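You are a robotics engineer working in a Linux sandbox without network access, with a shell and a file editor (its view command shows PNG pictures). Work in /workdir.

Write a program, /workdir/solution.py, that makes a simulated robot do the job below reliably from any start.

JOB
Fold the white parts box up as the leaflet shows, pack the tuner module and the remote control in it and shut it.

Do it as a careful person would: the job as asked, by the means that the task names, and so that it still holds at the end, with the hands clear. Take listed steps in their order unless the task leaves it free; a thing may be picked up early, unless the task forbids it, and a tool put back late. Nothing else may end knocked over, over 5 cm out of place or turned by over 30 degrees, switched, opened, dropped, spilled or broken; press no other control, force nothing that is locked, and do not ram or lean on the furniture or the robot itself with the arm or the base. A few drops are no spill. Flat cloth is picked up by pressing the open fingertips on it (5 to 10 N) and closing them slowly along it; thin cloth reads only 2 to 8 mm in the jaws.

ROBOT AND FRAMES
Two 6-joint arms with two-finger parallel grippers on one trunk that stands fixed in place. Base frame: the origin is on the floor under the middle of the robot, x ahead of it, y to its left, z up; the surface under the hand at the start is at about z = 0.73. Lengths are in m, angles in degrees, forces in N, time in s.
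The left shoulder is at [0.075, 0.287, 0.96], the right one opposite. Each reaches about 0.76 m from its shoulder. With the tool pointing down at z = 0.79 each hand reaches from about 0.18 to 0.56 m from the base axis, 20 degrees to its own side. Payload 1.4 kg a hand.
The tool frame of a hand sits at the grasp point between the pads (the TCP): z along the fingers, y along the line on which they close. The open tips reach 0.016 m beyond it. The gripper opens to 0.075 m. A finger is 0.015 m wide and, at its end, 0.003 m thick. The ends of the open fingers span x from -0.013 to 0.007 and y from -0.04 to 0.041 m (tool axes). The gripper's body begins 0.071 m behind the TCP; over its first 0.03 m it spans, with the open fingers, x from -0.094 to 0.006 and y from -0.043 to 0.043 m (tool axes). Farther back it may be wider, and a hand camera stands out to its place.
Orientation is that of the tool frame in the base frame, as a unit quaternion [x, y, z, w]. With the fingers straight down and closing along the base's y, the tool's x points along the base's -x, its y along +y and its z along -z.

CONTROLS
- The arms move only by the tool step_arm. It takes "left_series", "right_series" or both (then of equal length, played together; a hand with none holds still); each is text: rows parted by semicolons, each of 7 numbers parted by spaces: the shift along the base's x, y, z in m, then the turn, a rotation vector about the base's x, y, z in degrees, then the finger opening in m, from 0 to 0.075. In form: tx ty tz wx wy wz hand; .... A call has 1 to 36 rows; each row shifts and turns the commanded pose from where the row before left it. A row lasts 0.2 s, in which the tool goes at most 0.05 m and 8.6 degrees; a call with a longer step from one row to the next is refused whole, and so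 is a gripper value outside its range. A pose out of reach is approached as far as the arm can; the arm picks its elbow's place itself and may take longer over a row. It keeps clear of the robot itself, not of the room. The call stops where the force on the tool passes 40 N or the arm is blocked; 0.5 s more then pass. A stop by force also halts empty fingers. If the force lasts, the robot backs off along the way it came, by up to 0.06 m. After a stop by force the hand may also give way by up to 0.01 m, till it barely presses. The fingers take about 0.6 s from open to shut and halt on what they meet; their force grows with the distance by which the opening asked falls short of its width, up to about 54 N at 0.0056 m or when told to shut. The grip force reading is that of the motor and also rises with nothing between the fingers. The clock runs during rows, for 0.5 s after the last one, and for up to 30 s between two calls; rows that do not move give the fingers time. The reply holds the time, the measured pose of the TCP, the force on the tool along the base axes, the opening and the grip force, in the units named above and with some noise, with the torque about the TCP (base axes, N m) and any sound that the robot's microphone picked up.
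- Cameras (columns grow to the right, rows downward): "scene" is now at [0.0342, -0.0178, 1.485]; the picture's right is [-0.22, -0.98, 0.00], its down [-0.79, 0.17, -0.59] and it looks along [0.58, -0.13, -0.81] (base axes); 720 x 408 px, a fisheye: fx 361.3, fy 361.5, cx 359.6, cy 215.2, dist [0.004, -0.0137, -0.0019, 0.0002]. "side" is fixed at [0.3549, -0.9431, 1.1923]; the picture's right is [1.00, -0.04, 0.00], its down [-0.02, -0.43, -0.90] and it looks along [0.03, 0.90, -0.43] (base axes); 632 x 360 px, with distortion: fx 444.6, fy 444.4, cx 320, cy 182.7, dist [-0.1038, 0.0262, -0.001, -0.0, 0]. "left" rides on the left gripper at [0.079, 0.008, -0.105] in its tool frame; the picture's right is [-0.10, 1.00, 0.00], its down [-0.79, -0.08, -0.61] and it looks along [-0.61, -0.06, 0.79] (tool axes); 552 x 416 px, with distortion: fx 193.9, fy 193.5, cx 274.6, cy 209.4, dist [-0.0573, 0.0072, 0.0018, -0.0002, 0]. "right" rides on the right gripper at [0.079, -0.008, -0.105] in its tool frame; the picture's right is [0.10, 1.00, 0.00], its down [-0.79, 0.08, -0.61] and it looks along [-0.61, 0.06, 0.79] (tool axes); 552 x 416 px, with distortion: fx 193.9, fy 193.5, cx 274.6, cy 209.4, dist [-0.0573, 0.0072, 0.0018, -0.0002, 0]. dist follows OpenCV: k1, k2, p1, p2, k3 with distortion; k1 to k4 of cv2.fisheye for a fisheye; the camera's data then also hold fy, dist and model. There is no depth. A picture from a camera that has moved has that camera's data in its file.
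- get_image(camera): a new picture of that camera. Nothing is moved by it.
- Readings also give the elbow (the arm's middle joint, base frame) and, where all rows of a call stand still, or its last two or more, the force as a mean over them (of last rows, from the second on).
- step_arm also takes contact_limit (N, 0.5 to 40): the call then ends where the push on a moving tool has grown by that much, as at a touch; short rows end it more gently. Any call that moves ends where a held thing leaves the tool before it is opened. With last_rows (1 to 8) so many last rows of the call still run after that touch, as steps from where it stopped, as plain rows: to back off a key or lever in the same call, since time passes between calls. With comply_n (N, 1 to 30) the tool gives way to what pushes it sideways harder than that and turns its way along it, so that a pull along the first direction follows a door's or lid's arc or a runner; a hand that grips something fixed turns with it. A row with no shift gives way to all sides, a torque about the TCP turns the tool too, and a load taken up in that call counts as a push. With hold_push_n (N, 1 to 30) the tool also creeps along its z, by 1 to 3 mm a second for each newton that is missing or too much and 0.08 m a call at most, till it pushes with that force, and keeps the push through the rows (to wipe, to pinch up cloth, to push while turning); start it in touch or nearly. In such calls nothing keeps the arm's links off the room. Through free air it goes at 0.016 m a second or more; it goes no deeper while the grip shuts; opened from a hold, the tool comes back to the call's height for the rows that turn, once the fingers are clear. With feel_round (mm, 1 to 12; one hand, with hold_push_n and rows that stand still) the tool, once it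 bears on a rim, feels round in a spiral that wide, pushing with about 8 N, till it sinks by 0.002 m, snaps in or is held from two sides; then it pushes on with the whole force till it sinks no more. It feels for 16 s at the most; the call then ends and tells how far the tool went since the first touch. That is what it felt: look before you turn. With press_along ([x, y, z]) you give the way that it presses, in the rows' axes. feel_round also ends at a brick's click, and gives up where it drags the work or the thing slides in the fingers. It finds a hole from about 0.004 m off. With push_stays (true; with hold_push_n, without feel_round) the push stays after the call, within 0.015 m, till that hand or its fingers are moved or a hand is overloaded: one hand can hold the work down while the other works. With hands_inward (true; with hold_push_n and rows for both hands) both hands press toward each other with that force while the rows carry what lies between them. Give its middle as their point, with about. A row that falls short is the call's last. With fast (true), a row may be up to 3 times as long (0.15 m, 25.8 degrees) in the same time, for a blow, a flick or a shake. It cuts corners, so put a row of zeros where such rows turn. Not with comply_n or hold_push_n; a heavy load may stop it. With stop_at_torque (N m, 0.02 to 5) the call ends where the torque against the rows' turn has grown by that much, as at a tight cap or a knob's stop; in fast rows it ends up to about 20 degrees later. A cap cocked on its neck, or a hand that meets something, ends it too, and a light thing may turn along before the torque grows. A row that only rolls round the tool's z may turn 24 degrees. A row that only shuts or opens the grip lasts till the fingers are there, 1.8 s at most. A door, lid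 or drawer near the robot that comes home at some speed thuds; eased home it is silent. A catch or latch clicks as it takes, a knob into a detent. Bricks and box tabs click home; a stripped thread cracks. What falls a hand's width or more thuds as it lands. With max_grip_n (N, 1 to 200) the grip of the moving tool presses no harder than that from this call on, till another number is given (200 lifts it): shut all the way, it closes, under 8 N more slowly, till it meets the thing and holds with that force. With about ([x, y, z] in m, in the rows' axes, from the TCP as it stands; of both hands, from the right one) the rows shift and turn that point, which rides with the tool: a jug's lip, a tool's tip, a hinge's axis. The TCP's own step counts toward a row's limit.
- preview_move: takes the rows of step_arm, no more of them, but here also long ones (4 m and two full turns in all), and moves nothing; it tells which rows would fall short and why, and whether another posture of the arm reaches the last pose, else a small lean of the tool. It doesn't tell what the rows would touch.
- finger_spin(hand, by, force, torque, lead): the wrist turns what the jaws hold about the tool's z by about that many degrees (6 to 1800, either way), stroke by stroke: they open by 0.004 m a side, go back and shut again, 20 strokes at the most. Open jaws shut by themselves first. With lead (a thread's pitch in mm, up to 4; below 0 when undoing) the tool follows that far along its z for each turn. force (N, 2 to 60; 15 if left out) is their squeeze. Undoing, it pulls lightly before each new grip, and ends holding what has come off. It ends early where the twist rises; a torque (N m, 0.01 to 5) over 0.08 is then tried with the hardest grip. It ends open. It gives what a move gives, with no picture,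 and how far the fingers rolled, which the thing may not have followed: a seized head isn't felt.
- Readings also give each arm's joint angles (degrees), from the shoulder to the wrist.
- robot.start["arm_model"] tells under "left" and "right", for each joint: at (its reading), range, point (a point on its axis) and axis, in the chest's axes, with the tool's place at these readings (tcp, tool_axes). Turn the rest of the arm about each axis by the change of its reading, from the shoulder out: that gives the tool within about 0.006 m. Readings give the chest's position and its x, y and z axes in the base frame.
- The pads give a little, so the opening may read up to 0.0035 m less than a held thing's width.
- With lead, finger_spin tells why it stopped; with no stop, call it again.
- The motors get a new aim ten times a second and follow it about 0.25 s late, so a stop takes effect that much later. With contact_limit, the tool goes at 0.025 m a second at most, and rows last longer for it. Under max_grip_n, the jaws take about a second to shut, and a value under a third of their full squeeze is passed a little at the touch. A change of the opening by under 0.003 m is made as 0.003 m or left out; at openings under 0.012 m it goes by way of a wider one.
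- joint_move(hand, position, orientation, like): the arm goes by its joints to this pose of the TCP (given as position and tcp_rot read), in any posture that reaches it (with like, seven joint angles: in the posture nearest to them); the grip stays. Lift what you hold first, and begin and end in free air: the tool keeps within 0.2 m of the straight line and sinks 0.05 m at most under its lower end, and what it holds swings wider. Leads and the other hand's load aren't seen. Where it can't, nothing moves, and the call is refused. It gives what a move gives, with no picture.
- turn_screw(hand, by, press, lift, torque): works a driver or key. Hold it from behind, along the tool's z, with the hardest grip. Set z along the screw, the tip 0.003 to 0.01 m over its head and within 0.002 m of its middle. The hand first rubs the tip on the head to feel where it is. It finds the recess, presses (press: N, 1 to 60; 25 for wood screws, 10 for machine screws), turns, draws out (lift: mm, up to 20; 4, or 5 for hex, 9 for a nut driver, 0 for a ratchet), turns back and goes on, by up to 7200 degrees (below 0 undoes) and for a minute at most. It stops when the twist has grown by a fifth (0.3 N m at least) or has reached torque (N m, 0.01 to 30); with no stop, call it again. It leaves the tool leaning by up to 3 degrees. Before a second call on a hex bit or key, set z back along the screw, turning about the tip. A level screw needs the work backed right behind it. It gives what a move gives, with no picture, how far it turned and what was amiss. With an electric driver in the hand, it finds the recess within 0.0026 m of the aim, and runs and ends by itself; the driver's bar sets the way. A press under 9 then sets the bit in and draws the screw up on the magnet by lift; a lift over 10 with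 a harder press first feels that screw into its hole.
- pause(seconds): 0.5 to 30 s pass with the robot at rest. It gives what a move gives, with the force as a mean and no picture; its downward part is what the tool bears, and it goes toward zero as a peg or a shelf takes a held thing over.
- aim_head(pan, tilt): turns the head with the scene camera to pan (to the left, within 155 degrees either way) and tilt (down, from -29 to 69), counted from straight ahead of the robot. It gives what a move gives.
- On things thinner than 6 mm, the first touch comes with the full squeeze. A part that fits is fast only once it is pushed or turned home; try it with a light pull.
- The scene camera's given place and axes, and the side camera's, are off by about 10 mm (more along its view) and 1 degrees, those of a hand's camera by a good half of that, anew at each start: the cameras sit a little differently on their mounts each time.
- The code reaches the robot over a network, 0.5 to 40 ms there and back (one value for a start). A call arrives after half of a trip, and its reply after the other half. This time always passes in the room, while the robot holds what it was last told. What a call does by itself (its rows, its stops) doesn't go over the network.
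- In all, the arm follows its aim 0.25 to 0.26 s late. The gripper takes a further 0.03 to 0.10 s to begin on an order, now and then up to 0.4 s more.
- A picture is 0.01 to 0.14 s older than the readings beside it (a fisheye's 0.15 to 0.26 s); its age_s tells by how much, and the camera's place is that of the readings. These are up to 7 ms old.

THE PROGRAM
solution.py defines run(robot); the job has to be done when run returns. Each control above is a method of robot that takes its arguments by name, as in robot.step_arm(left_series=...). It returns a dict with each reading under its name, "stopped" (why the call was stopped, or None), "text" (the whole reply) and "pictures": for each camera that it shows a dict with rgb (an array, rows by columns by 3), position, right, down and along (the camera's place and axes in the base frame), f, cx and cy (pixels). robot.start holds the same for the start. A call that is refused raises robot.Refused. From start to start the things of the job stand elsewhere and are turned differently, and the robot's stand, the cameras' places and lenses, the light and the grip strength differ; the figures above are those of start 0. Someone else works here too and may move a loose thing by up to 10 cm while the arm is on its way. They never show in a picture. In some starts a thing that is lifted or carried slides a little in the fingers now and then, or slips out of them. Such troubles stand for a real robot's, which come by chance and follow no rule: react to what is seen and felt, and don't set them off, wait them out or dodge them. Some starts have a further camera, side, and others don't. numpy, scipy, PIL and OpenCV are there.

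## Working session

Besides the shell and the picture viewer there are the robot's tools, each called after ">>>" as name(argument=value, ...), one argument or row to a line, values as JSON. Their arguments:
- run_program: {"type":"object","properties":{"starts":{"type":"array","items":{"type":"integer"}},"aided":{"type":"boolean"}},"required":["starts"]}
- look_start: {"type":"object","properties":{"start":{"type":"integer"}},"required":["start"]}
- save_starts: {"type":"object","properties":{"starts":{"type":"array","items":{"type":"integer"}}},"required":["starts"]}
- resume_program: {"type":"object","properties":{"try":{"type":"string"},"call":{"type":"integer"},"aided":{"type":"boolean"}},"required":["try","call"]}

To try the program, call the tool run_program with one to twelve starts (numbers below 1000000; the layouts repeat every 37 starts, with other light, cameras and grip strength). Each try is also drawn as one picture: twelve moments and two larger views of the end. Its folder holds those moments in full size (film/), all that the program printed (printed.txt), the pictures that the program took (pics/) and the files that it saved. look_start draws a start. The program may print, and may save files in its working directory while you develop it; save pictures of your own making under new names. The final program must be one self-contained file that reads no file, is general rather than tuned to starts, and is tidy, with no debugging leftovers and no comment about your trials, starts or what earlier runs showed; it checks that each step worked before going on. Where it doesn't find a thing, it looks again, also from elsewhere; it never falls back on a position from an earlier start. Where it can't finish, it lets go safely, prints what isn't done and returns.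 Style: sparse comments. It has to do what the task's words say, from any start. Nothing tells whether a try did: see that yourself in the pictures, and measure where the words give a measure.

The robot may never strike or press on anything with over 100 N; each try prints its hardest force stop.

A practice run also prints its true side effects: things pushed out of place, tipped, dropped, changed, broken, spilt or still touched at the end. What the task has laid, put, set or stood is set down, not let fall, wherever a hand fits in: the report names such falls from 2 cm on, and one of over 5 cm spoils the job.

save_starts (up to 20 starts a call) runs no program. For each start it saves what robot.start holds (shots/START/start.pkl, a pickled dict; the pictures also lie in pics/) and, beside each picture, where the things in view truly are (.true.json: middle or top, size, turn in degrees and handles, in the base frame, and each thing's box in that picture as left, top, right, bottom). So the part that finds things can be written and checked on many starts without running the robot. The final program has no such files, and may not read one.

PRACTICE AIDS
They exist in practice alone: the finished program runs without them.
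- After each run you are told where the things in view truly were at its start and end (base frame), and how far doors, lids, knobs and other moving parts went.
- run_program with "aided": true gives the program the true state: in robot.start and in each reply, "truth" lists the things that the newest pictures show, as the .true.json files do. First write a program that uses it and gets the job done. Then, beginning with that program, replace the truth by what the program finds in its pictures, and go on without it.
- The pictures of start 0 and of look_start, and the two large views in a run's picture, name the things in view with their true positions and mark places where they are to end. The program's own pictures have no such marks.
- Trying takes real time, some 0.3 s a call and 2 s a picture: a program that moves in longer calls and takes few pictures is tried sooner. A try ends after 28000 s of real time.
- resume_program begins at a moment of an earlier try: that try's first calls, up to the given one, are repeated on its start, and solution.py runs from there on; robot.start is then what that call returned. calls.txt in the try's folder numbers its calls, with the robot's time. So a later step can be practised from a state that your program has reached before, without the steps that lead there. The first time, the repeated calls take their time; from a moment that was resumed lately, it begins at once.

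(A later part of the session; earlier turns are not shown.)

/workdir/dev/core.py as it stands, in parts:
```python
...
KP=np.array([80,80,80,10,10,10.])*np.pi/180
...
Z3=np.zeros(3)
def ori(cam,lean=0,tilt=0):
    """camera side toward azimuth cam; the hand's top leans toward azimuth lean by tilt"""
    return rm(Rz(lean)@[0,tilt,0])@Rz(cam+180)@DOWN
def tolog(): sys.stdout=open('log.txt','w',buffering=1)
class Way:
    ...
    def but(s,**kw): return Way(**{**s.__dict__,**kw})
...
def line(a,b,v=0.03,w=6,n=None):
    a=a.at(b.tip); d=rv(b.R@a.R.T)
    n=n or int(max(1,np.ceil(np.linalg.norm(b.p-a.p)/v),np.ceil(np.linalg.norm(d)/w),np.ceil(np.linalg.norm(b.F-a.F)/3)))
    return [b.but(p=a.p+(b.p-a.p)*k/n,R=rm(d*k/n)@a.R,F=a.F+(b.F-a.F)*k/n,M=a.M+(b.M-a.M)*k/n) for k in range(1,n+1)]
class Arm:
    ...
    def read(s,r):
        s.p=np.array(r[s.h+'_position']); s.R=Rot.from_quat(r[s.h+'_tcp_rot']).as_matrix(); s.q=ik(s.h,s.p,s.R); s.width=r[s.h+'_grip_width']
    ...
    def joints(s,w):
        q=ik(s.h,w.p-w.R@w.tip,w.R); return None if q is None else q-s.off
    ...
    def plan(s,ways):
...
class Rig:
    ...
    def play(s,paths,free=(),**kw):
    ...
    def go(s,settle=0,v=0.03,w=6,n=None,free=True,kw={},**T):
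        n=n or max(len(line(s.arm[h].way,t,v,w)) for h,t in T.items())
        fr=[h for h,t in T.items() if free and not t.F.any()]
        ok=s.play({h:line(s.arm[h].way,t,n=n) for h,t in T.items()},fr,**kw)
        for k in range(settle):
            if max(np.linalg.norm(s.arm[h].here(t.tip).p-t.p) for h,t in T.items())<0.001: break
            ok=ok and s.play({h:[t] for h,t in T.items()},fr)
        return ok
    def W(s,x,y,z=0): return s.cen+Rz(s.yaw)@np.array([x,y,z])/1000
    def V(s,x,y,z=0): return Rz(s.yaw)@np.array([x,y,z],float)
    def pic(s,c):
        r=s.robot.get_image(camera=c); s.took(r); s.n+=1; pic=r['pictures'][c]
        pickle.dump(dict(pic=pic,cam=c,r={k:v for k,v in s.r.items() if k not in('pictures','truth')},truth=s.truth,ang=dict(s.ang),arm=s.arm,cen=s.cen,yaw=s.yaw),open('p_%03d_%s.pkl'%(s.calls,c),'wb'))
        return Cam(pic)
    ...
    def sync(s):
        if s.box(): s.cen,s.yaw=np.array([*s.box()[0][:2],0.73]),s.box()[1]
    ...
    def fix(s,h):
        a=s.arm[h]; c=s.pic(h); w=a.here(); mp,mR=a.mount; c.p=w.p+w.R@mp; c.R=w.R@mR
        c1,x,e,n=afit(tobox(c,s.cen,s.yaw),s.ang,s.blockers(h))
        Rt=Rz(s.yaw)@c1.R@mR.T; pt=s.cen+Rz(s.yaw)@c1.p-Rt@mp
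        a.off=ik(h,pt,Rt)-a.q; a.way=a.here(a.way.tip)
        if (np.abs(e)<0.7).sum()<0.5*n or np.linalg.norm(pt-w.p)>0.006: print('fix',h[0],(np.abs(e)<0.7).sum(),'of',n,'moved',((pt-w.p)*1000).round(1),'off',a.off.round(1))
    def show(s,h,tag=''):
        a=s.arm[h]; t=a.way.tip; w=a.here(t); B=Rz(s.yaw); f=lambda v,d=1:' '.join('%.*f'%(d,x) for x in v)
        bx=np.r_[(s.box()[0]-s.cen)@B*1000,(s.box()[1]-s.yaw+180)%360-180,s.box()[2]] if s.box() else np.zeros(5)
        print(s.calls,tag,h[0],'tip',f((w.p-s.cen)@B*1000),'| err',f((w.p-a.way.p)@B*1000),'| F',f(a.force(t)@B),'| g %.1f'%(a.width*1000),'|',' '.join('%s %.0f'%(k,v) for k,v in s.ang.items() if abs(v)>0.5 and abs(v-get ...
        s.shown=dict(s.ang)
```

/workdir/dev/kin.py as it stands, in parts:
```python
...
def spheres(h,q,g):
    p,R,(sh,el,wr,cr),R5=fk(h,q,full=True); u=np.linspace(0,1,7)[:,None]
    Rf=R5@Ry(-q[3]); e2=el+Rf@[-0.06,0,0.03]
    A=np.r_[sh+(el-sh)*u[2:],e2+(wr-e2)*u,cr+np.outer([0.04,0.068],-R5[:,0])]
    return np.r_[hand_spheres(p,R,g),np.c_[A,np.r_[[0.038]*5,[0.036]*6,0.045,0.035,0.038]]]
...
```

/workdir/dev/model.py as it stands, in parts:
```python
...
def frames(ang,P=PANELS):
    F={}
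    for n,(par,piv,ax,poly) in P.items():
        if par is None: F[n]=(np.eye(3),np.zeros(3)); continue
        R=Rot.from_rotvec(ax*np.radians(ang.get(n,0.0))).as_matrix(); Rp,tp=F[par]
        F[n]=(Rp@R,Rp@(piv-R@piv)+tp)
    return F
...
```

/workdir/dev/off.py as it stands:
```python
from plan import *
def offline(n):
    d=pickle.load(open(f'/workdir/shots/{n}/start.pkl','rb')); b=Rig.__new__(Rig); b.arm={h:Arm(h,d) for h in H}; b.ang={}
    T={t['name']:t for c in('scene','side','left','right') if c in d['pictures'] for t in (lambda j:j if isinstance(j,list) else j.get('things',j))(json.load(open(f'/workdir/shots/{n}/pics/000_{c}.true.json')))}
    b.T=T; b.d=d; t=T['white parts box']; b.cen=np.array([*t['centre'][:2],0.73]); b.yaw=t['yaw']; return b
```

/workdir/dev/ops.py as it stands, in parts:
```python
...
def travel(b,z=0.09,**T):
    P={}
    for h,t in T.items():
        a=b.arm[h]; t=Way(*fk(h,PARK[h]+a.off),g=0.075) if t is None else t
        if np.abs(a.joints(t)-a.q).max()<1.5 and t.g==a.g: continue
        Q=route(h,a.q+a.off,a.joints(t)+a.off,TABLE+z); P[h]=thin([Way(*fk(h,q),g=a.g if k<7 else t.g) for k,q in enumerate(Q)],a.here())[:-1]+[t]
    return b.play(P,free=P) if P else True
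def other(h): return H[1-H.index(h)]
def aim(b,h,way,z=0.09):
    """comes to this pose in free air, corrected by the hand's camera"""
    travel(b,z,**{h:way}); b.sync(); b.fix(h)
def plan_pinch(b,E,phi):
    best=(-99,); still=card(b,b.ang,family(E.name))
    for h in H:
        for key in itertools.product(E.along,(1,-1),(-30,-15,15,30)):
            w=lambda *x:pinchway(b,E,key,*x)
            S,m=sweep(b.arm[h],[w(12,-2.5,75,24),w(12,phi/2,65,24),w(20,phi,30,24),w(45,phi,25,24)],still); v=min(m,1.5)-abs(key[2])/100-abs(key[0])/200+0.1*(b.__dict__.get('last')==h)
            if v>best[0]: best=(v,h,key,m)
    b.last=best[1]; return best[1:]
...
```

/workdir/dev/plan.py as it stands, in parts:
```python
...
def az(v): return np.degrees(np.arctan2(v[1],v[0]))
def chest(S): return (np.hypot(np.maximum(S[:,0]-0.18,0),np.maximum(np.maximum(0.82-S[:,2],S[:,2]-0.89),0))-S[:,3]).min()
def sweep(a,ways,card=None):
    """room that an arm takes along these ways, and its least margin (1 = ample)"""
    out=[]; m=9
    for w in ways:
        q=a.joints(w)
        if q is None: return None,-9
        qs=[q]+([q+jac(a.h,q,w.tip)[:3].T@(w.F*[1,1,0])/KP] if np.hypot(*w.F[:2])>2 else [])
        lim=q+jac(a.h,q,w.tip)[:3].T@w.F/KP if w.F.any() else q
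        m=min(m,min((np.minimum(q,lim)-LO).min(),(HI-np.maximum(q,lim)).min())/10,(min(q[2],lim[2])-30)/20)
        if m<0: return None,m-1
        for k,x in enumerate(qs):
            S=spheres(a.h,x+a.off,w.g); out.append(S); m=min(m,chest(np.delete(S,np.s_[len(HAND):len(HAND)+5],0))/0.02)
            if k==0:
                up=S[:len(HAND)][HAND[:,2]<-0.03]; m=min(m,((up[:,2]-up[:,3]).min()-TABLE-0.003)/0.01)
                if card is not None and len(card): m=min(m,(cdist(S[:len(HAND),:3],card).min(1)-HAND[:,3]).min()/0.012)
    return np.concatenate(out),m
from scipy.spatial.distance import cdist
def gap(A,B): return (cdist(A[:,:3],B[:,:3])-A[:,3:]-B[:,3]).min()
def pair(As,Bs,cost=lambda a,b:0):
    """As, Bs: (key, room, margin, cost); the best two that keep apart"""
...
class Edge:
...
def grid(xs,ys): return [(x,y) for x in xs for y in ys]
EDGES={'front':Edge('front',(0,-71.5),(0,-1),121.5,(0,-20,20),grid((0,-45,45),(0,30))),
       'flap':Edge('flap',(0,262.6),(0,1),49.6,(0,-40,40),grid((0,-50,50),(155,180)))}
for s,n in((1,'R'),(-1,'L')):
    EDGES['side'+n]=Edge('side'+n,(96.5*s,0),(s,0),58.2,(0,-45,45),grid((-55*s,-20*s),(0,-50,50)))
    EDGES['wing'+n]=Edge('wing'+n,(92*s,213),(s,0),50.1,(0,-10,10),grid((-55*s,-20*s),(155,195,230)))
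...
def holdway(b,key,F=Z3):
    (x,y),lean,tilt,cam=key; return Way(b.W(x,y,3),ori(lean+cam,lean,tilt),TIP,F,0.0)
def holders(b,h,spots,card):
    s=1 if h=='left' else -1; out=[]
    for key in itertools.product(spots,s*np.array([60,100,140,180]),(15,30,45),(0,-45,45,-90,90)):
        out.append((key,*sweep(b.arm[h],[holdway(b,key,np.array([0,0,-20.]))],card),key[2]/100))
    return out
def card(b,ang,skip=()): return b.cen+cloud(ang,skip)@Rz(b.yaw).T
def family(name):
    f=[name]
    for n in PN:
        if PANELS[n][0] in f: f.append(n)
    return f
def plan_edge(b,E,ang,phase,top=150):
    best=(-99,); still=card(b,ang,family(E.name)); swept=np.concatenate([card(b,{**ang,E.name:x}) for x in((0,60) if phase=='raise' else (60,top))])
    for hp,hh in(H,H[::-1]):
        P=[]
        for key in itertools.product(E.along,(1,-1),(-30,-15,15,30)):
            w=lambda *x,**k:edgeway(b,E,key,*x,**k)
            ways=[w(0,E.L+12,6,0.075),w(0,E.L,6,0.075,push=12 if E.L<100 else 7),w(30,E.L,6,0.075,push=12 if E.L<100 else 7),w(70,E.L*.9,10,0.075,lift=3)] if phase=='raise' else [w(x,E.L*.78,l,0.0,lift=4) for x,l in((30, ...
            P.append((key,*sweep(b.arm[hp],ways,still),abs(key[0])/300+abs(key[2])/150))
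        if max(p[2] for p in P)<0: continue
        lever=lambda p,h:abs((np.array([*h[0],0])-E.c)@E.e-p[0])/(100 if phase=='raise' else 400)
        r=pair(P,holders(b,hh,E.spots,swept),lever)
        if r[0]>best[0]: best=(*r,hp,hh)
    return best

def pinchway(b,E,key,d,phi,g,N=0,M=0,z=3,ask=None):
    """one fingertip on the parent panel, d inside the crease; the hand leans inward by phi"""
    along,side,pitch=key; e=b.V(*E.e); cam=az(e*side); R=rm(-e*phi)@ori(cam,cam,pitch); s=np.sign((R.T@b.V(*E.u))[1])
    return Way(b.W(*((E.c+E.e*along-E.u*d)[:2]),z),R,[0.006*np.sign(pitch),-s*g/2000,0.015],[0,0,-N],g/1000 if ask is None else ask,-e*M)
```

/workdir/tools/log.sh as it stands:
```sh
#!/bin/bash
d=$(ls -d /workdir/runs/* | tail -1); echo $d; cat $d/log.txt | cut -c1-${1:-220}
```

>>> run_program(
  starts=[0],
  aided=true,
)

```text
start 0: the program ran to its end; ended at 167 s after 117 calls; force stops 1, the hardest at 48 N; side effects: none; picture: runs/023_start0/film.png
truly, at the start (base frame, m): white parts box middle [0.469, -0.008, 0.731], turned 152.0 degrees; tuner module middle [0.459, 0.279, 0.738], turned -118.0 degrees; white parts box inside top [0.468, -0.009, 0.733], turned 152.0 degrees; remote control middle [0.363, -0.421, 0.738], turned -89.0 degrees; white parts box lid middle [0.378, -0.182, 0.731], turned to 0.0 degrees (shut 90.0, open 0.0); white parts box lid flap middle [0.336, -0.262, 0.731], turned to -0.0 degrees (shut 90.0, open 0.0); white parts box right lid wing middle [0.275, -0.132, 0.731], turned to 0.0 degrees (shut 90.0, open 0.0); white parts box back wall middle [0.422, -0.097, 0.731], turned to -0.0 degrees (shut 90.0, open 0.0); white parts box left lid wing middle [0.477, -0.237, 0.731], turned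 to 0.0 degrees (shut 90.0, open 0.0); white parts box right back ear middle [0.312, -0.036, 0.731], turned to 0.0 degrees (shut 90.0, open 0.0); white parts box left back ear middle [0.535, -0.152, 0.731], turned to 0.0 degrees (shut 90.0, open 0.0); white parts box right side middle [0.357, 0.05, 0.731], turned to -0.0 degrees (shut 90.0, open 0.0); white parts box right front ear middle [0.403, 0.137, 0.731], turned to -0.0 degrees (shut 90.0, open 0.0); white parts box left side middle [0.58, -0.066, 0.731], turned to 0.0 degrees (shut 90.0, open 0.0); white parts box front wall middle [0.515, 0.082, 0.731], turned to -0.0 degrees (shut 90.0, open 0.0); white parts box wall top middle [0.53, 0.11, 0.731], turned to -0.0 degrees (shut 90.0, open 0.0)
truly, at the end (base frame, m): white parts box middle [0.45, 0.004, 0.732], turned 148.0 degrees; tuner module middle [0.459, 0.279, 0.738], turned -118.0 degrees; white parts box inside top [0.45, 0.003, 0.733], turned 148.0 degrees; remote control middle [0.363, -0.421, 0.738], turned -89.0 degrees; white parts box lid flap middle [0.297, -0.239, 0.732], turned to 1.3 degrees (shut 90.0, open 0.0); white parts box left lid wing middle [0.426, -0.216, 0.753], turned to 77.7 degrees (shut 90.0, open 0.0); white parts box lid middle [0.346, -0.162, 0.732], turned to -0.0 degrees (shut 90.0, open 0.0); white parts box right front ear middle [0.41, 0.145, 0.757], turned to -0.1 degrees (shut 90.0, open 0.0); green magnet ring middle [0.338, -0.586, 0.745], turned -78.0 degrees; white parts box right lid wing middle [0.248, -0.104, 0.732], turned to 0.2 degrees (shut 90.0, open 0.0); white parts box right side middle [0.358, 0.062, 0.758], turned to 63.6 degrees (shut 90.0, open 0.0); spacer ring middle [0.438, -0.585, 0.745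], turned -90.0 degrees; blue magnet ring middle [0.338, -0.652, 0.745], turned -78.0 degrees; white parts box back wall middle [0.397, -0.081, 0.732], turned to 0.0 degrees (shut 90.0, open 0.0); white parts box right back ear middle [0.306, -0.02, 0.757], turned to -0.1 degrees (shut 90.0, open 0.0); white parts box left back ear middle [0.499, -0.142, 0.749], turned to 0.1 degrees (shut 90.0, open 0.0)
truly, parts that move: white parts box lid turns from 90 (shut) to 0 (open) degrees: 0 at the start, -0.2 to 0.1 on the way, -0 at the end; white parts box lid flap turns from 90 (shut) to 0 (open) degrees: -0 at the start, -0 to 1.7 on the way, 1.3 at the end; white parts box right lid wing turns from 90 (shut) to 0 (open) degrees: 0 at the start, 0 to 0.2 on the way, 0.2 at the end; white parts box back wall turns from 90 (shut) to 0 (open) degrees: -0 at the start, -0.1 to 0.2 on the way, 0 at the end; white parts box left lid wing turns from 90 (shut) to 0 (open) degrees: 0 at the start, 0 to 155.6 on the way, 77.7 at the end; white parts box right back ear turns from 90 (shut) to 0 (open) degrees: 0 at the start, -0.1 to 0.1 on the way, -0.1 at the end; white parts box left back ear turns from 90 (shut) to 0 (open) degrees: 0 at the start, 0 to 0.1 on the way, 0.1 at the end; white parts box right side turns from 90 (shut) to 0 (open) degrees: -0 at the start, -0 to 133.2 on the way, 63.6 at the end
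```

```bash
cd /workdir; tools/log.sh
```

```text
/workdir/runs/023_start0
sideR right (0, 1, 30) 1.57
fix r 117 of 123 moved [ 8.8 -8.8 -6. ] off [-0.9  1.9 -2.5  3.1  0.9 -3.3]
   >> ['stopped in row 8 (right hand): the arm was blocked (hand on something outside); the commanded pose is now the measured one']
11 turn ask 0.0 r tip 93.4 8.7 -8.8 | err 7.7 8.7 -11.8 | F 0.0 0.9 -22.6 | g 54.0 | sideR 38 | box 
12 open r tip 93.9 2.1 4.1 | err 8.2 2.1 -3.9 | F -1.0 0.3 2.1 | g 73.6 | sideR 12 | box 
   from -0 d 11 max 38 set 12  ratio 0.33
   >> ['stopped in row 8 (right hand): the arm was blocked (hand on something outside); the commanded pose is now the measured one']
20 turn ask 14.7 r tip 106.9 9.4 5.5 | err 21.9 9.4 2.5 | F -2.9 -0.2 -23.2 | g 52.8 | sideR 66 | box 
21 open r tip 94.6 1.3 2.7 | err 9.6 1.3 -5.3 | F -1.1 0.9 2.9 | g 74.4 | sideR 30 | box 
   from 12 d 12 max 66 set 30  ratio 0.45
   >> ['stopped in row 8 (right hand): the arm was blocked (hand on something outside); the commanded pose is now the measured one']
29 turn ask 14.0 r tip 81.6 7.4 -6.8 | err 2.1 7.4 -9.8 | F 0.3 -0.4 -23.2 | g 11.6 | sideR 133 | box 
30 open r tip 85.7 0.4 3.7 | err 6.2 0.4 -4.3 | F -0.5 1.2 3.4 | g 74.4 | sideR 66 | box 
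   from 30 d 17 max 133 set 66  ratio 0.49
sideL right (-45, -1, 30) 1.96
fix r 122 of 127 moved [2.8 9.4 1.6] off [ 0.2  3.1 -5.3  4.7  0.8 -3.1]
   >> ['stopped in row 9 (right hand): the arm was blocked (hand on something outside); the commanded pose is now the measured one']
41 turn ask 0.0 r tip -107.0 46.5 30.7 | err 0.0 0.0 0.0 | F 0.0 0.0 0.0 | g 54.0 | sideR 65 sideL 15 | box 
42 open r tip -83.9 50.1 8.2 | err 1.8 5.1 0.2 | F -0.9 -2.1 -1.3 | g 75.2 |  | box 4 2 1 -1 0
   from 0 d 11 max 15 set 15  ratio 1.00
   >> ['stopped in row 14 (right hand): the arm was blocked (hand on something outside); the commanded pose is now the measured one']
50 turn ask 15.1 r tip -95.0 48.5 34.1 | err 0.0 0.0 0.0 | F 0.0 0.0 0.0 | g 48.4 | sideR 65 sideL 31 | box 6 -0 1 -1 0
51 open r tip -81.7 50.5 3.8 | err 2.7 5.5 -4.2 | F -0.7 -1.4 -0.9 | g 75.2 | sideL 26 | box 6 -0 1 -1 0
   from 15 d 12 max 31 set 26  ratio 0.84
   >> ['stopped in row 14 (right hand): the arm was blocked (hand on something outside); the commanded pose is now the measured one']
59 turn ask 13.0 r tip -93.6 44.9 36.7 | err 0.0 0.0 0.0 | F 0.0 0.0 0.0 | g 42.4 | sideL 76 | box 4 0 1 -1 0
60 open r tip -77.6 50.5 3.9 | err 3.4 5.5 -4.1 | F -1.1 -2.7 -3.5 | g 74.8 | sideL 38 | box 9 -0 1 -1 0
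   from 26 d 15 max 76 set 38  ratio 0.49
wingL right (0, -1, 15) 1.88
fix r 148 of 220 moved [-2.1  5.6 -3.1] off [ 0.2  2.8 -3.6  3.3  0.1 -2.8]
69 turn ask 0.0 r tip -68.2 215.9 -5.7 | err 4.9 2.9 -8.7 | F 2.3 1.4 -16.8 | g 59.2 | wingL 45 | box 
70 open r tip -71.5 215.2 8.7 | err 1.6 2.2 0.7 | F -0.3 0.2 4.0 | g 74.8 | wingL 19 | box 
   from 0 d 19 max 45 set 19  ratio 0.43
78 turn ask 20.5 r tip -83.6 209.3 2.7 | err -12.3 -3.7 -0.3 | F 9.6 1.3 -16.0 | g 45.6 | wingL 75 | box 
79 open r tip -72.0 214.6 9.9 | err -0.7 1.6 1.9 | F -0.2 -0.2 2.2 | g 74.8 | wingL 38 | box 
   from 19 d 21 max 75 set 38  ratio 0.52
87 turn ask 9.6 r tip -53.6 214.9 -8.8 | err 10.5 1.9 -11.8 | F -2.7 0.7 -23.8 | g 11.6 | wingL 156 | box 
88 open r tip -63.5 211.8 9.1 | err 0.6 -1.2 1.1 | F -0.3 0.7 4.4 | g 74.8 | wingL 78 | box 
   from 38 d 28 max 156 set 78  ratio 0.50
flap right (40, -1, 30) 0.72
fix r 41 of 91 moved [1.5 0.  4.4] off [-0.9  2.  -3.6  4.9 -1.  -2.5]
   >> ["right hand out of reach, approached as far as the arm can: row 6 (row 6: the arm would meet the robot's body; short by 0.027 m and 5.0 degrees)"]
   >> ["right hand out of reach, approached as far as the arm can: row 1 (row 1: the arm would meet the robot's body; short by 0.04 m and 8.0 degrees)"]
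99 turn ask 0.0 r tip -36.7 286.1 16.5 | err 0.0 0.0 0.0 | F 0.0 0.0 0.0 | g 58.0 | flap 2 | box 
   >> ["right hand out of reach, approached as far as the arm can: row 8 (row 8: the arm would meet the robot's body; short by 0.006 m and 2.0 degrees)"]
100 open r tip -30.8 286.4 29.1 | err 0.0 0.0 0.0 | F 0.0 0.0 0.0 | g 73.6 |  | box 
   from 0 d 19 max 2 set 2  ratio 1.13
   >> ["right hand out of reach, approached as far as the arm can: row 1 (row 1: the arm would meet the robot's body; short by 0.002 m and 5.0 degrees)"]
fix r 36 of 82 moved [10.2 -0.4  5.1] off [-0.5  1.1 -3.1  2.5  1.4 -3.3]
   >> ["right hand out of reach, approached as far as the arm can: row 1 (row 1: the arm would meet the robot's body; short by 0.001 m and 6.0 degrees)"]
   >> ["right hand out of reach, approached as far as the arm can: row 1 (row 1: the arm would meet the robot's body; short by 0.002 m and 8.0 degrees)"]
   >> ["right hand out of reach, approached as far as the arm can: row 1 (row 1: the arm would meet the robot's body; short by 0.041 m and 8.0 degrees)"]
105 turn ask 17.9 r tip -39.7 273.4 28.9 | err 0.0 0.0 0.0 | F 0.0 0.0 0.0 | g 50.8 |  | box 
   >> ['stopped in row 3 (right hand): the force on the tool passed its limit at 48 N (the readings are from after the stop); the commanded pose is now the measured one']
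106 open r tip -45.3 283.0 40.4 | err 0.0 0.0 0.0 | F 0.0 0.0 0.0 | g 70.8 |  | box -2 3 2 1 0
   from 2 d 19 max 2 set 1  ratio 0.87
fix r 37 of 87 moved [-6.2 -0.3 -6.1] off [-1.2  2.  -2.5  2.  -0.2 -3.7]
   >> ["right hand out of reach, approached as far as the arm can: row 6 (row 6: the arm would meet the robot's body; short by 0.021 m and 4.0 degrees)"]
   >> ["right hand out of reach, approached as far as the arm can: row 1 (row 1: the arm would meet the robot's body; short by 0.04 m and 8.0 degrees)"]
114 turn ask 9.2 r tip -30.3 282.0 16.5 | err 0.0 0.0 0.0 | F 0.0 0.0 0.0 | g 58.8 |  | box 1 -5 2 0 0
   >> ["right hand out of reach, approached as far as the arm can: row 9 (row 9: the arm would meet the robot's body; short by 0.007 m and 6.0 degrees)"]
115 open r tip -22.1 280.4 24.6 | err 0.0 0.0 0.0 | F 0.0 0.0 0.0 | g 73.6 |  | box 0 -7 2 0 0
   from 1 d 19 max 2 set 1  ratio 0.87
   >> ["right hand out of reach, approached as far as the arm can: row 1 (row 1: the arm would meet the robot's body; short by 0.018 m and 6.0 degrees)"]
```

```bash
cd /workdir; cat > /tmp/f2.py <<'E'
import sys; sys.path.insert(0,'/workdir/dev')
from off import *
b=offline(0)
for name,key,d in(('sideR',(0,1,30),11),('sideL',(-45,-1,30),11),('wingL',(0,-1,15),19),('flap',(0,-1,15),19)):
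    E=EDGES[name]; h='right'
    for phi,N,M in((-2.5,28,-.3),(17,25,.25),(34,25,.25),(45,25,.25)):
        w=pinchway(b,E,key,d,phi,62,N,M); q=b.arm[h].joints(w); dq=jac(h,q,w.tip).T@np.r_[w.F,w.M]/KP
        p0,R0=fk(h,q); p1,R1=fk(h,q+dq)
        print(name,phi,'dq',dq.round(1),'dp',((p1-p0)*1000).round(),round(np.linalg.norm(p1-p0)*1000),'dR',round(np.linalg.norm(rv(R1@R0.T)),1))
E
python /tmp/f2.py; sed -n 9,13p runs/023_start0/calls.txt | cut -c1-900
```

```text
sideR -2.5 dq [-0.   9.   5.4 14.3 -2.2  2. ] dp [-101. -100.  -80.] 163 dR 29.0
sideR 17 dq [0.  8.1 4.7 9.9 3.9 0.7] dp [-76. -77. -75.] 132 dR 23.3
sideR 34 dq [ 0.   8.   4.2  4.5 11.  -1.4] dp [-48. -66. -85.] 117 dR 19.4
sideR 45 dq [-0.   7.9  3.8  0.4 15.1 -2.8] dp [-31. -59. -96.] 117 dR 18.3
sideL -2.5 dq [-0.   9.9  5.3  6.5  8.  -2. ] dp [ -95.  -56. -103.] 151 dR 22.6
sideL 17 dq [-0.   8.7  5.1 12.3  2.3 -0.7] dp [-113.  -56.  -98.] 160 dR 26.1
sideL 34 dq [ 0.   8.6  5.3 18.1 -3.1  1.4] dp [-134.  -63. -113.] 186 dR 32.0
sideL 45 dq [-0.   8.6  5.1 20.9 -5.6  2.8] dp [-135.  -66. -124.] 195 dR 34.5
wingL -2.5 dq [ 0.   7.4  3.7 -2.5  2.4 -1.2] dp [-45. -14. -58.] 75 dR 8.8
wingL 17 dq [-0.   6.3  3.7  5.6 -1.5  0.6] dp [-76. -13. -54.] 94 dR 15.6
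wingL 34 dq [-0.   6.2  3.8 12.6 -6.1  2.7] dp [-103.  -17.  -67.] 124 dR 23.1
wingL 45 dq [-0.   6.1  3.5 15.9 -8.5  3.9] dp [-106.  -21.  -78.] 133 dR 26.0
flap -2.5 dq [-0.   5.5  3.4  5.3  3.7 -1.2] dp [-71. -22. -28.] 79 dR 15.0
flap 17 dq [-0.   5.2  2.7 -2.  -1.4  0.6] dp [-32.  -6. -30.] 45 dR 5.9
flap 34 dq [  0.    5.2   1.9 -11.2  -5.7   2.7] dp [  2.  20. -51.] 55 dR 8.3
flap 45 dq [  0.    5.1   1.3 -17.3  -7.1   3.9] dp [ 18.  32. -71.] 80 dR 15.2
9 13.5 s step_arm
10 16.1 s step_arm
11 19.7 s step_arm
12 22.4 s step_arm
13 23.1 s step_arm
```

```bash
cd /workdir; python - <<'E'
s=open('dev/plan.py').read()
a=s.index('def sweep('); c=s.index('from scipy.spatial.distance')
s=s[:a]+'''def sweep(a,ways,card=None):
    """room that an arm takes along these ways, and its least margin (1 = ample)"""
    out=[]; m=9; k=len(HAND)
    for w in ways:
        q=a.joints(w)
        if q is None: return None,-9
        c=q+jac(a.h,q,w.tip).T@np.r_[w.F,w.M]/KP if w.F.any() else q
        m=min(m,min((np.minimum(q,c)-LO).min(),(HI-np.maximum(q,c)).min())/10,(min(q[2],c[2])-30)/20)
        if m<0: return None,m-1
        S=spheres(a.h,q+a.off,w.g); out.append(S); up=S[:k][HAND[:,2]<-0.03]
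        m=min(m,chest(np.delete(S,np.s_[k:k+5],0))/0.02,((up[:,2]-up[:,3]).min()-TABLE-0.003)/0.01)
        if card is not None and len(card): m=min(m,(cdist(S[:k,:3],card).min(1)-HAND[:,3]).min()/0.012)
        if w.F.any():
            (p0,R0),(p1,R1)=fk(a.h,q),fk(a.h,c); S=np.delete(spheres(a.h,c,w.g),np.r_[k-5:k+5],0)-[0,0,0,0.008]; out.append(S)
            m=min(m,chest(S)/0.02,(0.15-np.linalg.norm(p1-p0))/0.04,(27-np.linalg.norm(rv(R1@R0.T)))/8)
    return np.concatenate(out),m
'''+s[c:]
s=s.replace("itertools.product(spots,s*np.array([60,100,140,180]),(15,30,45),(0,-45,45,-90,90))","itertools.product(spots,s*np.array([50,90,130]),(10,25,40),(0,-45,45,-90,90))").replace("np.array([0,0,-20.])","np.array([0,0,-18.])")
s=s[:s.index('def plan_edge')]+s[s.index('def pinchway'):]
s=s.replace("for s,n in((1,'R'),(-1,'L')):\n    EDGES['side'","EDGES['top']=Edge('top',(0,-129.6),(0,-1),63.4,(0,-15,15),())\nfor s,n in((1,'R'),(-1,'L')):\n    EDGES['side'")
open('dev/plan.py','w').write(s)
s=open('dev/ops.py').read()
s=s[:s.index('def plan_pinch')]+'''LEAN=32
def plan_pinch(b,E):
    best=(-99,); still=card(b,b.ang,family(E.name))
    for h in H:
        for key in itertools.product(E.along,(1,-1),(-25,-12,0,12,25)):
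            w=lambda *x:pinchway(b,E,key,*x)
            S,m=sweep(b.arm[h],[w(12,-2.5,75,22,-0.3),w(12,LEAN,60,19,0.25)]+[w(45,LEAN,25,16,0.25)]*(E.name!='top'),still); v=min(m,1.3)-abs(key[2])/100-abs(key[0])/200+0.1*(b.__dict__.get('last')==h)
            if v>best[0]: best=(v,h,key,m)
    b.last=best[1]; return best[1:]
def gripfor(E,d,phi,th):
    """opening at which the outer finger holds the panel at th"""
    f,t=np.radians([phi,th])
    if th<90+phi: return d*np.cos(f)+E.L*np.cos(t-f)+1.5
    return (d*np.sin(t)+3)/np.sin(t-f)
def pinch(b,h,E,key,d,th0,top,phi1=LEAN):
    a=b.arm[h]; w=lambda *x,**k:pinchway(b,E,key,*x,**k); hh=E.L*np.sin(np.radians(th0))
    phi0,M0,P,N=(-2.5,-0.3,16,22) if th0<8 else (0,0,12,18)
    def span(phi):
        t=np.radians(phi); return d*np.cos(t)+np.sqrt(max(E.L**2-(hh+d*np.sin(t))**2,0))
    b.play({h:[w(d,phi0,75,z=z) for z in(5,3,2)]+[w(d,phi0,75,N=x,M=M0*x/N) for x in np.linspace(4,N,5)]})
    ph=np.linspace(phi0,phi1,int(np.ceil((phi1-phi0)/7))+1)[1:]; end=gripfor(E,d,phi1,top)
    rows=[w(d,phi0,span(0),N=N,M=M0,ask=(span(0)-6)/1000)]*2+[w(d,p,max(span(p),end),N=N-3,M=0.25,ask=max(span(p)-9,end)/1000) for p in ph]
    if th0>=8: rows+=[w(d,phi1,g,N=N-3,M=0.25,ask=end/1000) for g in np.linspace(max(span(phi1),end),end,8)]
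    b.play({h:rows},max_grip_n=P); b.show(h,'turn ask %.1f'%end); g=a.width*1000; mx=b.ang[E.name]
    b.play({h:[w(d,phi1,min(x,75),N=14) for x in(g+8,g+20,g+35)]+[w(d,p,75,N=n) for p,n in zip(np.linspace(phi1,0,6)[1:],np.linspace(14,4,5))]+[w(d,0,75,z=8)]*2},max_grip_n=200)
    return mx
def fold(b,name,want):
    E=EDGES[name]; h,key,m=plan_pinch(b,E); print(name,h,key,round(m,2)); w=lambda *x,**k:pinchway(b,E,key,*x,**k)
    travel(b,**{other(h):None}); aim(b,h,w(12,-2.5,75,z=75)); top=0; k=b.__dict__.get('keep',0.62)
    for stage in range(7):
        th=b.ang[name]+(b.ang['inner'] if name=='top' else 0); d=min(69-E.L*np.cos(np.radians(th))-3*np.sin(np.radians(th)),E.L*0.9)
        if th>want-5 or top>=170: break
        top=min(want/k,90+LEAN+np.degrees(np.arcsin(d*np.cos(np.radians(LEAN))/E.L)),170) if th>45 else min(want/k,90+LEAN)
        b.go(**{h:w(d,-2.5,75,z=12)},settle=1); b.sync(); b.fix(h); b.go(**{h:w(d,-2.5,75,z=8)},settle=2)
        mx=pinch(b,h,E,key,d,th,top if want>30 else 60); print('   from %.0f d %.0f top %.0f max %.0f set %.0f  ratio %.2f'%(th,d,top,mx,b.ang[name],b.ang[name]/mx))
        if mx>100: k=b.keep=b.ang[name]/mx
    b.go(**{h:w(d,0,75,z=75)})
def earway(b,name,key,th,lean=0,z=24,out=0,g=75,push=0,r=42):
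    """the finger nearer the box's middle on the ear at angle th; key: camera toward the middle or away, pitch"""
    s,t=(1 if name[-1]=='R' else -1),(1 if name[0]=='b' else -1); side,pitch=key; a=np.radians(th); cam=az(b.V(0,-t*side))
    R=rm(b.V(0,s)*lean)@ori(cam,az(b.V(0,t)),pitch); y=-np.sign((R.T@b.V(s,0))[1]); n=np.array([s*np.cos(a),t*np.sin(a),0])
    p=np.array([s*(98+out),t*68.3,z])+r*np.array([-s*np.sin(a),t*np.cos(a),0])+n*1.5
    return Way(b.W(*p),R,[0.006*side,y*(g/2000+0.003*(th<90)),0.015],b.V(*-n*push),g/1000)
def plan_two(b,hands,keys,ways,spots,still,swept,cost):
    best=(-99,)
    for hp in hands:
        P=[(key,*sweep(b.arm[hp],ways(key),still),cost(key)) for key in keys]
        if max(p[2] for p in P)<0: continue
        r=pair(P,holders(b,other(hp),spots,swept),lambda p,h:spots.index(h[0])*0.03)
        if r[0]>best[0]: best=(*r,hp)
    return best
def hold(b,h,key,N=18):
    w=holdway(b,key); aim(b,h,w.but(p=w.p+[0,0,0.06])); b.go(**{h:w.but(p=w.p+[0,0,0.006])},settle=1)
    b.play({h:[w.but(p=w.p+[0,0,z]) for z in(0.002,0)]+[w.but(F=[0,0,-x]) for x in np.linspace(3,N,5)]}); return b.arm[h].way
def unhold(b,h):
    w=b.arm[h].way; b.play({h:line(w,w.but(F=Z3),n=4)+line(w.but(F=Z3),w.but(F=Z3,p=w.p+[0,0,0.05]),n=3)})
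def ear(b,name,want=82):
    s,t=(1 if name[-1]=='R' else -1),(1 if name[0]=='b' else -1); sn='side'+name[-1]
    keys=[(1,p) for p in(0,-12,12,25)]+[(-1,p) for p in(25,35)]; spots=grid((0,-s*50),(-t*50,-t*100,-t*150))
    v,key,hk,m,h=plan_two(b,H,keys,lambda k:[earway(b,name,k,0,12,out=25),earway(b,name,k,90,push=2),earway(b,name,k,160,g=20)],spots,card(b,b.ang,family(sn)),card(b,b.ang),lambda k:abs(k[1])/100+0.5*(k[0]<0))
    print(name,h,key,hk,round(m,2)); a=b.arm[h]; w=lambda *x,**k:earway(b,name,key,*x,**k)
    travel(b,**{h:None}); hold(b,other(h),hk)
    out=58*np.cos(np.radians(b.ang[sn]))+8; aim(b,h,w(0,12,z=85,out=out)); b.go(**{h:w(0,12,out=out)},settle=1)
    top=min(want/b.keep,172); rho=36; lay=lambda th:np.degrees(np.radians(180-th)); out=40*np.cos(np.radians(b.ang[sn]))
    b.play({h:[w(0,12,out=out/2,push=1)]+[w(th,12*(1-th/90),push=2) for th in np.arange(0,46,15)]}); b.show(h,'45')
    b.play({h:[w(th,12*max(1-th/90,0),push=2) for th in np.arange(60,121,15)]}); b.show(h,'120')
    gap=lambda th:6+42*np.sin(np.radians(th))
    b.play({h:[w(th,out=out*f,g=gap(th)+8*(1-f),push=2*(1-f)) for th,f in zip(np.linspace(125,top,5),np.linspace(0.2,1,5))]+[w(top,out=out,g=gap(top))]*2},max_grip_n=12); b.show(h,'top %.0f'%top); b.pic(h)
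    b.play({h:[w(top,out=out,g=gap(top),z=z) for z in(30,40,55,70,85)]},max_grip_n=200); b.show(h,'up')
    travel(b,**{h:None}); unhold(b,other(h))
'''
open('dev/ops.py','w').write(s)
E
cat > solution.py <<'E'
import sys; sys.path.insert(0,'/workdir/dev')
from ops import *
def run(robot):
    tolog(); b=Rig(robot); b.ang={n:0 for n in PN}
    travel(b,left=None,right=None)
    fold(b,'sideR',84)
    fold(b,'sideL',84)
    ear(b,'fearR')
    ear(b,'fearL')
    travel(b,left=None,right=None)
E
cat > /tmp/f3.py <<'E'
import sys,time; sys.path.insert(0,'/workdir/dev')
from off import *
from ops import *
b=offline(26)
for e in('sideR','sideL','top','wingR','wingL','flap'): t=time.time(); print(e,plan_pinch(b,EDGES[e]),time.time()-t)
b.ang={'sideR':82,'sideL':82}
for name in('fearR','fearL','bearR','bearL'):
    s,t=(1 if name[-1]=='R' else -1),(1 if name[0]=='b' else -1); sn='side'+name[-1]; t0=time.time()
    keys=[(1,p) for p in(0,-12,12,25)]+[(-1,p) for p in(25,35)]; spots=grid((0,-s*50),(-t*50,-t*100,-t*150))
    print(name,plan_two(b,H,keys,lambda k:[earway(b,name,k,0,12,out=25),earway(b,name,k,90,push=2),earway(b,name,k,160,g=20)],spots,card(b,b.ang,family(sn)),card(b,b.ang),lambda k:abs(k[1])/100+0.5*(k[0]<0)),time.time()-t0)
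E
python /tmp/f3.py
```

```text
sideR ('right', (45, 1, 12), np.float64(1.2735857511458015)) 0.11336469650268555
sideL ('right', (-45, -1, 25), np.float64(0.3332733209928676)) 0.02136540412902832
top ('left', (0, 1, 0), np.float64(1.5918708521056666)) 0.05052971839904785
wingR ('right', (0, 1, 0), np.float64(1.5063834715625586)) 0.12632179260253906
wingL ('right', (0, -1, 0), np.float64(1.4691669168327015)) 0.13201117515563965
flap ('right', (0, -1, 0), np.float64(2.551490376347818)) 0.0904855728149414
fearR (2.78, (1, 12), ((0, 50), np.int64(-50), 10, -45), 1, 'left') 0.7776138782501221
fearL (-99,) 0.0058138370513916016
bearR (-99,) 0.014782428741455078
bearL (-99,) 0.006546497344970703
```

```bash
cd /workdir; python - <<'E'
s=open('dev/ops.py').read()
a=s.index('def earway('); c=s.index('def plan_two')
s=s[:a]+'''def earway(b,name,key,th,z=24,out=0,g=75,push=0,r=42):
    """the finger nearer the box's middle on the ear at angle th"""
    s,t=(1 if name[-1]=='R' else -1),(1 if name[0]=='b' else -1); side,pitch,lean,twist=key; a=np.radians(th); cam=az(b.V(0,-t*side))
    R=rm(b.V(0,s)*lean)@ori(cam+twist,az(b.V(0,t)),pitch); y=-np.sign((R.T@b.V(s,0))[1]); n=np.array([s*np.cos(a),t*np.sin(a),0])
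    p=np.array([s*(98+out),t*68.3,z])+r*np.array([-s*np.sin(a),t*np.cos(a),0])+n*1.5
    return Way(b.W(*p),R,[0.006*side,y*(g/2000+0.003*(th<90)),0.015],b.V(*-n*push),g/1000)
'''+s[c:]
s=s[:s.index('def ear(b')]+'''def plan_ear(b,name):
    s,t=(1 if name[-1]=='R' else -1),(1 if name[0]=='b' else -1); w=lambda *x,**k:earway(b,name,*x,**k)
    keys=list(itertools.product((1,),(-20,0,15,30),(-28,-14,0,12),(0,-20,20)))+list(itertools.product((-1,),(15,30),(-28,-14,0,12),(0,-20,20)))
    cost=lambda k:abs(k[1]-(8 if k[0]>0 else 35))/60+0.4*(k[0]<0)+abs(k[2]-6)/50+abs(k[3])/50
    return plan_two(b,H,keys,lambda k:[w(k,0,out=15),w(k,90,push=2),w(k,160,g=20)],grid((0,),(-t*50,-t*100,-t*150)),card(b,b.ang,family('side'+name[-1])),card(b,b.ang),cost)
def ear(b,name,want=82):
    sn='side'+name[-1]; v,key,hk,m,h=plan_ear(b,name)
    print(name,h,key,hk,round(m,2)); a=b.arm[h]; w=lambda *x,**k:earway(b,name,key,*x,**k)
    travel(b,**{h:None}); hold(b,other(h),hk)
    out=58*np.cos(np.radians(b.ang[sn]))+10+35*np.tan(np.radians(max(10-key[2],0))); aim(b,h,w(0,z=85,out=out)); b.go(**{h:w(0,out=out)},settle=1)
    top=min(want/b.keep,172); out=24*np.tan(np.radians(key[2]))
    b.play({h:[w(0,out=10,push=1)]+[w(th,push=2) for th in np.arange(0,46,15)]}); b.show(h,'45')
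    b.play({h:[w(th,push=2) for th in np.arange(60,121,15)]}); b.show(h,'120')
    gap=lambda th:6+42*np.sin(np.radians(th))
    b.play({h:[w(th,out=out*f,g=gap(th)+8*(1-f),push=2*(1-f)) for th,f in zip(np.linspace(125,top,5),np.linspace(0.2,1,5))]+[w(top,out=out,g=gap(top))]*2},max_grip_n=12); b.show(h,'top %.0f'%top); b.pic(h)
    b.play({h:[w(th,out=out,g=g) for th,g in((top-15,gap(top)+15),(130,55),(110,65),(90,75),(70,75))]+[w(70,out=out,z=z) for z in(50,85)]},max_grip_n=200); b.show(h,'up')
    travel(b,**{h:None}); unhold(b,other(h))
def onpanel(ang,name,x,y,z):
    R,t=frames(ang)[name]; return (R@np.array([x,y,z])/1000+t)*1000,R
def rollway(b,key,front,roll,r,lean,g=0,push=0,inward=0,z=0):
    """the leading finger on the inner wall's outer face, r from its crease"""
    along,side,pitch=key; p,P=onpanel({'front':front,'top':roll/2,'inner':roll/2},'inner',along,-136.4-r,-1.5); cam=az(b.V(side,0))
    R=rm(b.V(1,0)*lean)@ori(cam,cam,pitch); y=np.sign((R.T@b.V(0,1))[1])
    return Way(b.W(*p+[0,0,z]),R,[0.006*np.sign(pitch),y*(g/2000+0.0014),0.015],b.V(*(P[:,2]*push+[0,inward,0])),g/1000)
def plan_roll(b):
    w=lambda *x,**k:rollway(b,*x,**k); keys=list(itertools.product((0,-20,20),(1,-1),(-25,-12,0,12,25)))
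    swept=np.concatenate([card(b,{**b.ang,'front':90,'top':x,'inner':x}) for x in(20,45)])
    return plan_two(b,H,keys,lambda k:[w(k,0,0,65,30,z=3),w(k,10,20,57,30,0,3,4),w(k,90,30,42,10,0,6),w(k,90,90,38,0,60,7),w(k,90,180,45,0,12)],grid((0,-40,40),(40,25,55)),card(b,b.ang,family('front')+['fearR','fearL']),swept,lambda k:abs(k[0])/100+abs(k[2])/60)
'''
open('dev/ops.py','w').write(s)
E
cat > /tmp/f3.py <<'E'
import sys,time; sys.path.insert(0,'/workdir/dev')
from off import *
from ops import *
from multiprocessing import Pool
def f(a):
    x,y,yaw=a; b=offline(26); b.cen=np.array([x,y,.73]); b.yaw=yaw; o=[]
    for e in('sideR','sideL'): o.append(plan_pinch(b,EDGES[e])[2])
    b.ang={'sideR':82,'sideL':82}
    for name in('fearR','fearL','bearR','bearL'): r=plan_ear(b,name); o.append(r[3] if len(r)>1 else -9); o.append(max(r[0],-9)); b.ang[name]=82
    o.append(plan_pinch(b,EDGES['top'])[2]); r=plan_roll(b); o.append(r[3] if len(r)>1 else -9)
    b.ang.update(front=90,top=90,inner=90)
    for e in('wingR','wingL','flap'): o.append(plan_pinch(b,EDGES[e])[2]); b.ang[e]=82
    return '%.2f %.2f %d | sides %.1f %.1f | ears %.1f(%.1f) %.1f(%.1f) %.1f(%.1f) %.1f(%.1f) | top %.1f roll %.1f | wings %.1f %.1f flap %.1f'%(*a,*o)
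if __name__=='__main__':
    for l in Pool(2).imap(f,list(itertools.product((0.37,0.40,0.43),(0.0,0.08),(155,170,185)))): print(l)
E
OMP_NUM_THREADS=1 python /tmp/f3.py
```

```text
0.37 0.00 155 | sides 1.1 1.4 | ears 1.0(2.7) 1.0(2.3) -9.0(-9.0) 1.0(2.3) | top 1.0 roll 1.0 | wings -1.2 1.3 flap -1.1
0.37 0.00 170 | sides 0.7 1.2 | ears 1.0(2.1) 0.9(2.4) -9.0(-9.0) 1.0(2.3) | top 1.0 roll 1.0 | wings -1.0 1.6 flap 0.8
0.37 0.00 185 | sides 0.6 1.1 | ears 0.2(-0.8) 1.0(2.3) 1.0(1.7) 1.0(2.4) | top 1.0 roll 1.0 | wings 1.5 1.4 flap 2.1
0.37 0.08 155 | sides 1.5 1.4 | ears 1.0(2.7) 1.0(2.4) -9.0(-9.0) 1.0(2.3) | top 1.0 roll 0.9 | wings -1.8 1.3 flap -1.1
0.37 0.08 170 | sides 1.2 1.2 | ears 0.9(2.2) 1.0(2.7) -9.0(-9.0) 1.0(2.3) | top 1.0 roll 1.0 | wings -1.0 1.8 flap 0.8
0.37 0.08 185 | sides 0.6 1.5 | ears 0.2(-0.8) 1.0(2.7) 1.0(1.7) 1.0(2.0) | top 1.0 roll 1.0 | wings 1.2 1.3 flap 2.1
0.40 0.00 155 | sides 1.8 1.4 | ears 1.0(2.7) 1.0(2.1) 0.1(-1.3) 1.0(2.3) | top 1.0 roll 1.0 | wings -1.7 2.0 flap 0.5
0.40 0.00 170 | sides 1.3 0.8 | ears 1.0(2.4) 1.0(2.4) 0.8(1.2) 1.0(2.3) | top 1.0 roll 1.0 | wings 1.0 1.5 flap 1.9
0.40 0.00 185 | sides 1.1 0.3 | ears 1.0(1.7) 1.0(2.3) 1.0(2.3) 0.9(2.1) | top 1.0 roll 1.0 | wings 1.5 1.0 flap 2.1
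0.40 0.08 155 | sides 1.1 0.7 | ears 1.0(2.7) 1.0(2.3) 0.1(-1.3) 1.0(2.3) | top 1.0 roll 0.8 | wings -1.3 2.1 flap 0.5
0.40 0.08 170 | sides 1.2 0.5 | ears 1.0(2.7) 1.0(2.4) 0.9(1.1) 1.0(2.3) | top 1.0 roll 1.0 | wings 0.8 1.6 flap 1.9
0.40 0.08 185 | sides 1.6 0.8 | ears 1.0(1.9) 1.0(2.7) 1.0(2.3) 1.0(2.0) | top 1.0 roll 1.0 | wings 1.4 0.6 flap 2.0
0.43 0.00 155 | sides 2.0 1.0 | ears 1.0(2.7) 1.0(2.0) 1.0(1.5) 1.0(2.3) | top 1.0 roll 1.0 | wings 0.6 1.9 flap 0.8
0.43 0.00 170 | sides 1.4 0.3 | ears 0.9(2.4) 1.0(2.1) 1.0(2.0) 1.0(2.3) | top 1.0 roll 1.0 | wings 1.7 1.4 flap 2.1
0.43 0.00 185 | sides 1.2 0.3 | ears 1.0(2.3) 0.9(2.1) 1.0(2.3) 1.0(2.4) | top 1.0 roll 1.0 | wings 1.2 0.4 flap 2.1
0.43 0.08 155 | sides 0.8 0.5 | ears 1.0(2.7) 1.0(2.1) 1.0(1.5) 1.0(2.3) | top 1.0 roll 0.9 | wings 0.3 2.0 flap 0.8
0.43 0.08 170 | sides 1.3 -1.2 | ears 1.0(2.7) 1.0(2.4) 1.0(2.0) 1.0(2.3) | top 1.0 roll 1.0 | wings 1.7 1.3 flap 2.0
0.43 0.08 185 | sides 1.4 0.4 | ears 1.0(2.3) 1.0(2.7) 1.0(2.3) 1.0(1.7) | top 1.0 roll 1.0 | wings 1.2 0.2 flap 1.9
```

```bash
cd /workdir; cat > solution.py <<'E'
import sys; sys.path.insert(0,'/workdir/dev')
from ops import *
def run(robot):
    tolog(); b=Rig(robot); b.ang={n:0 for n in PN}
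    travel(b,left=None,right=None)
    fold(b,'sideR',84)
    fold(b,'sideL',84)
    for n in('fearR','fearL','bearR','bearL'): ear(b,n)
    fold(b,'top',15)
    travel(b,left=None,right=None); b.show('left','end')
E
```

```text
(no output)
```

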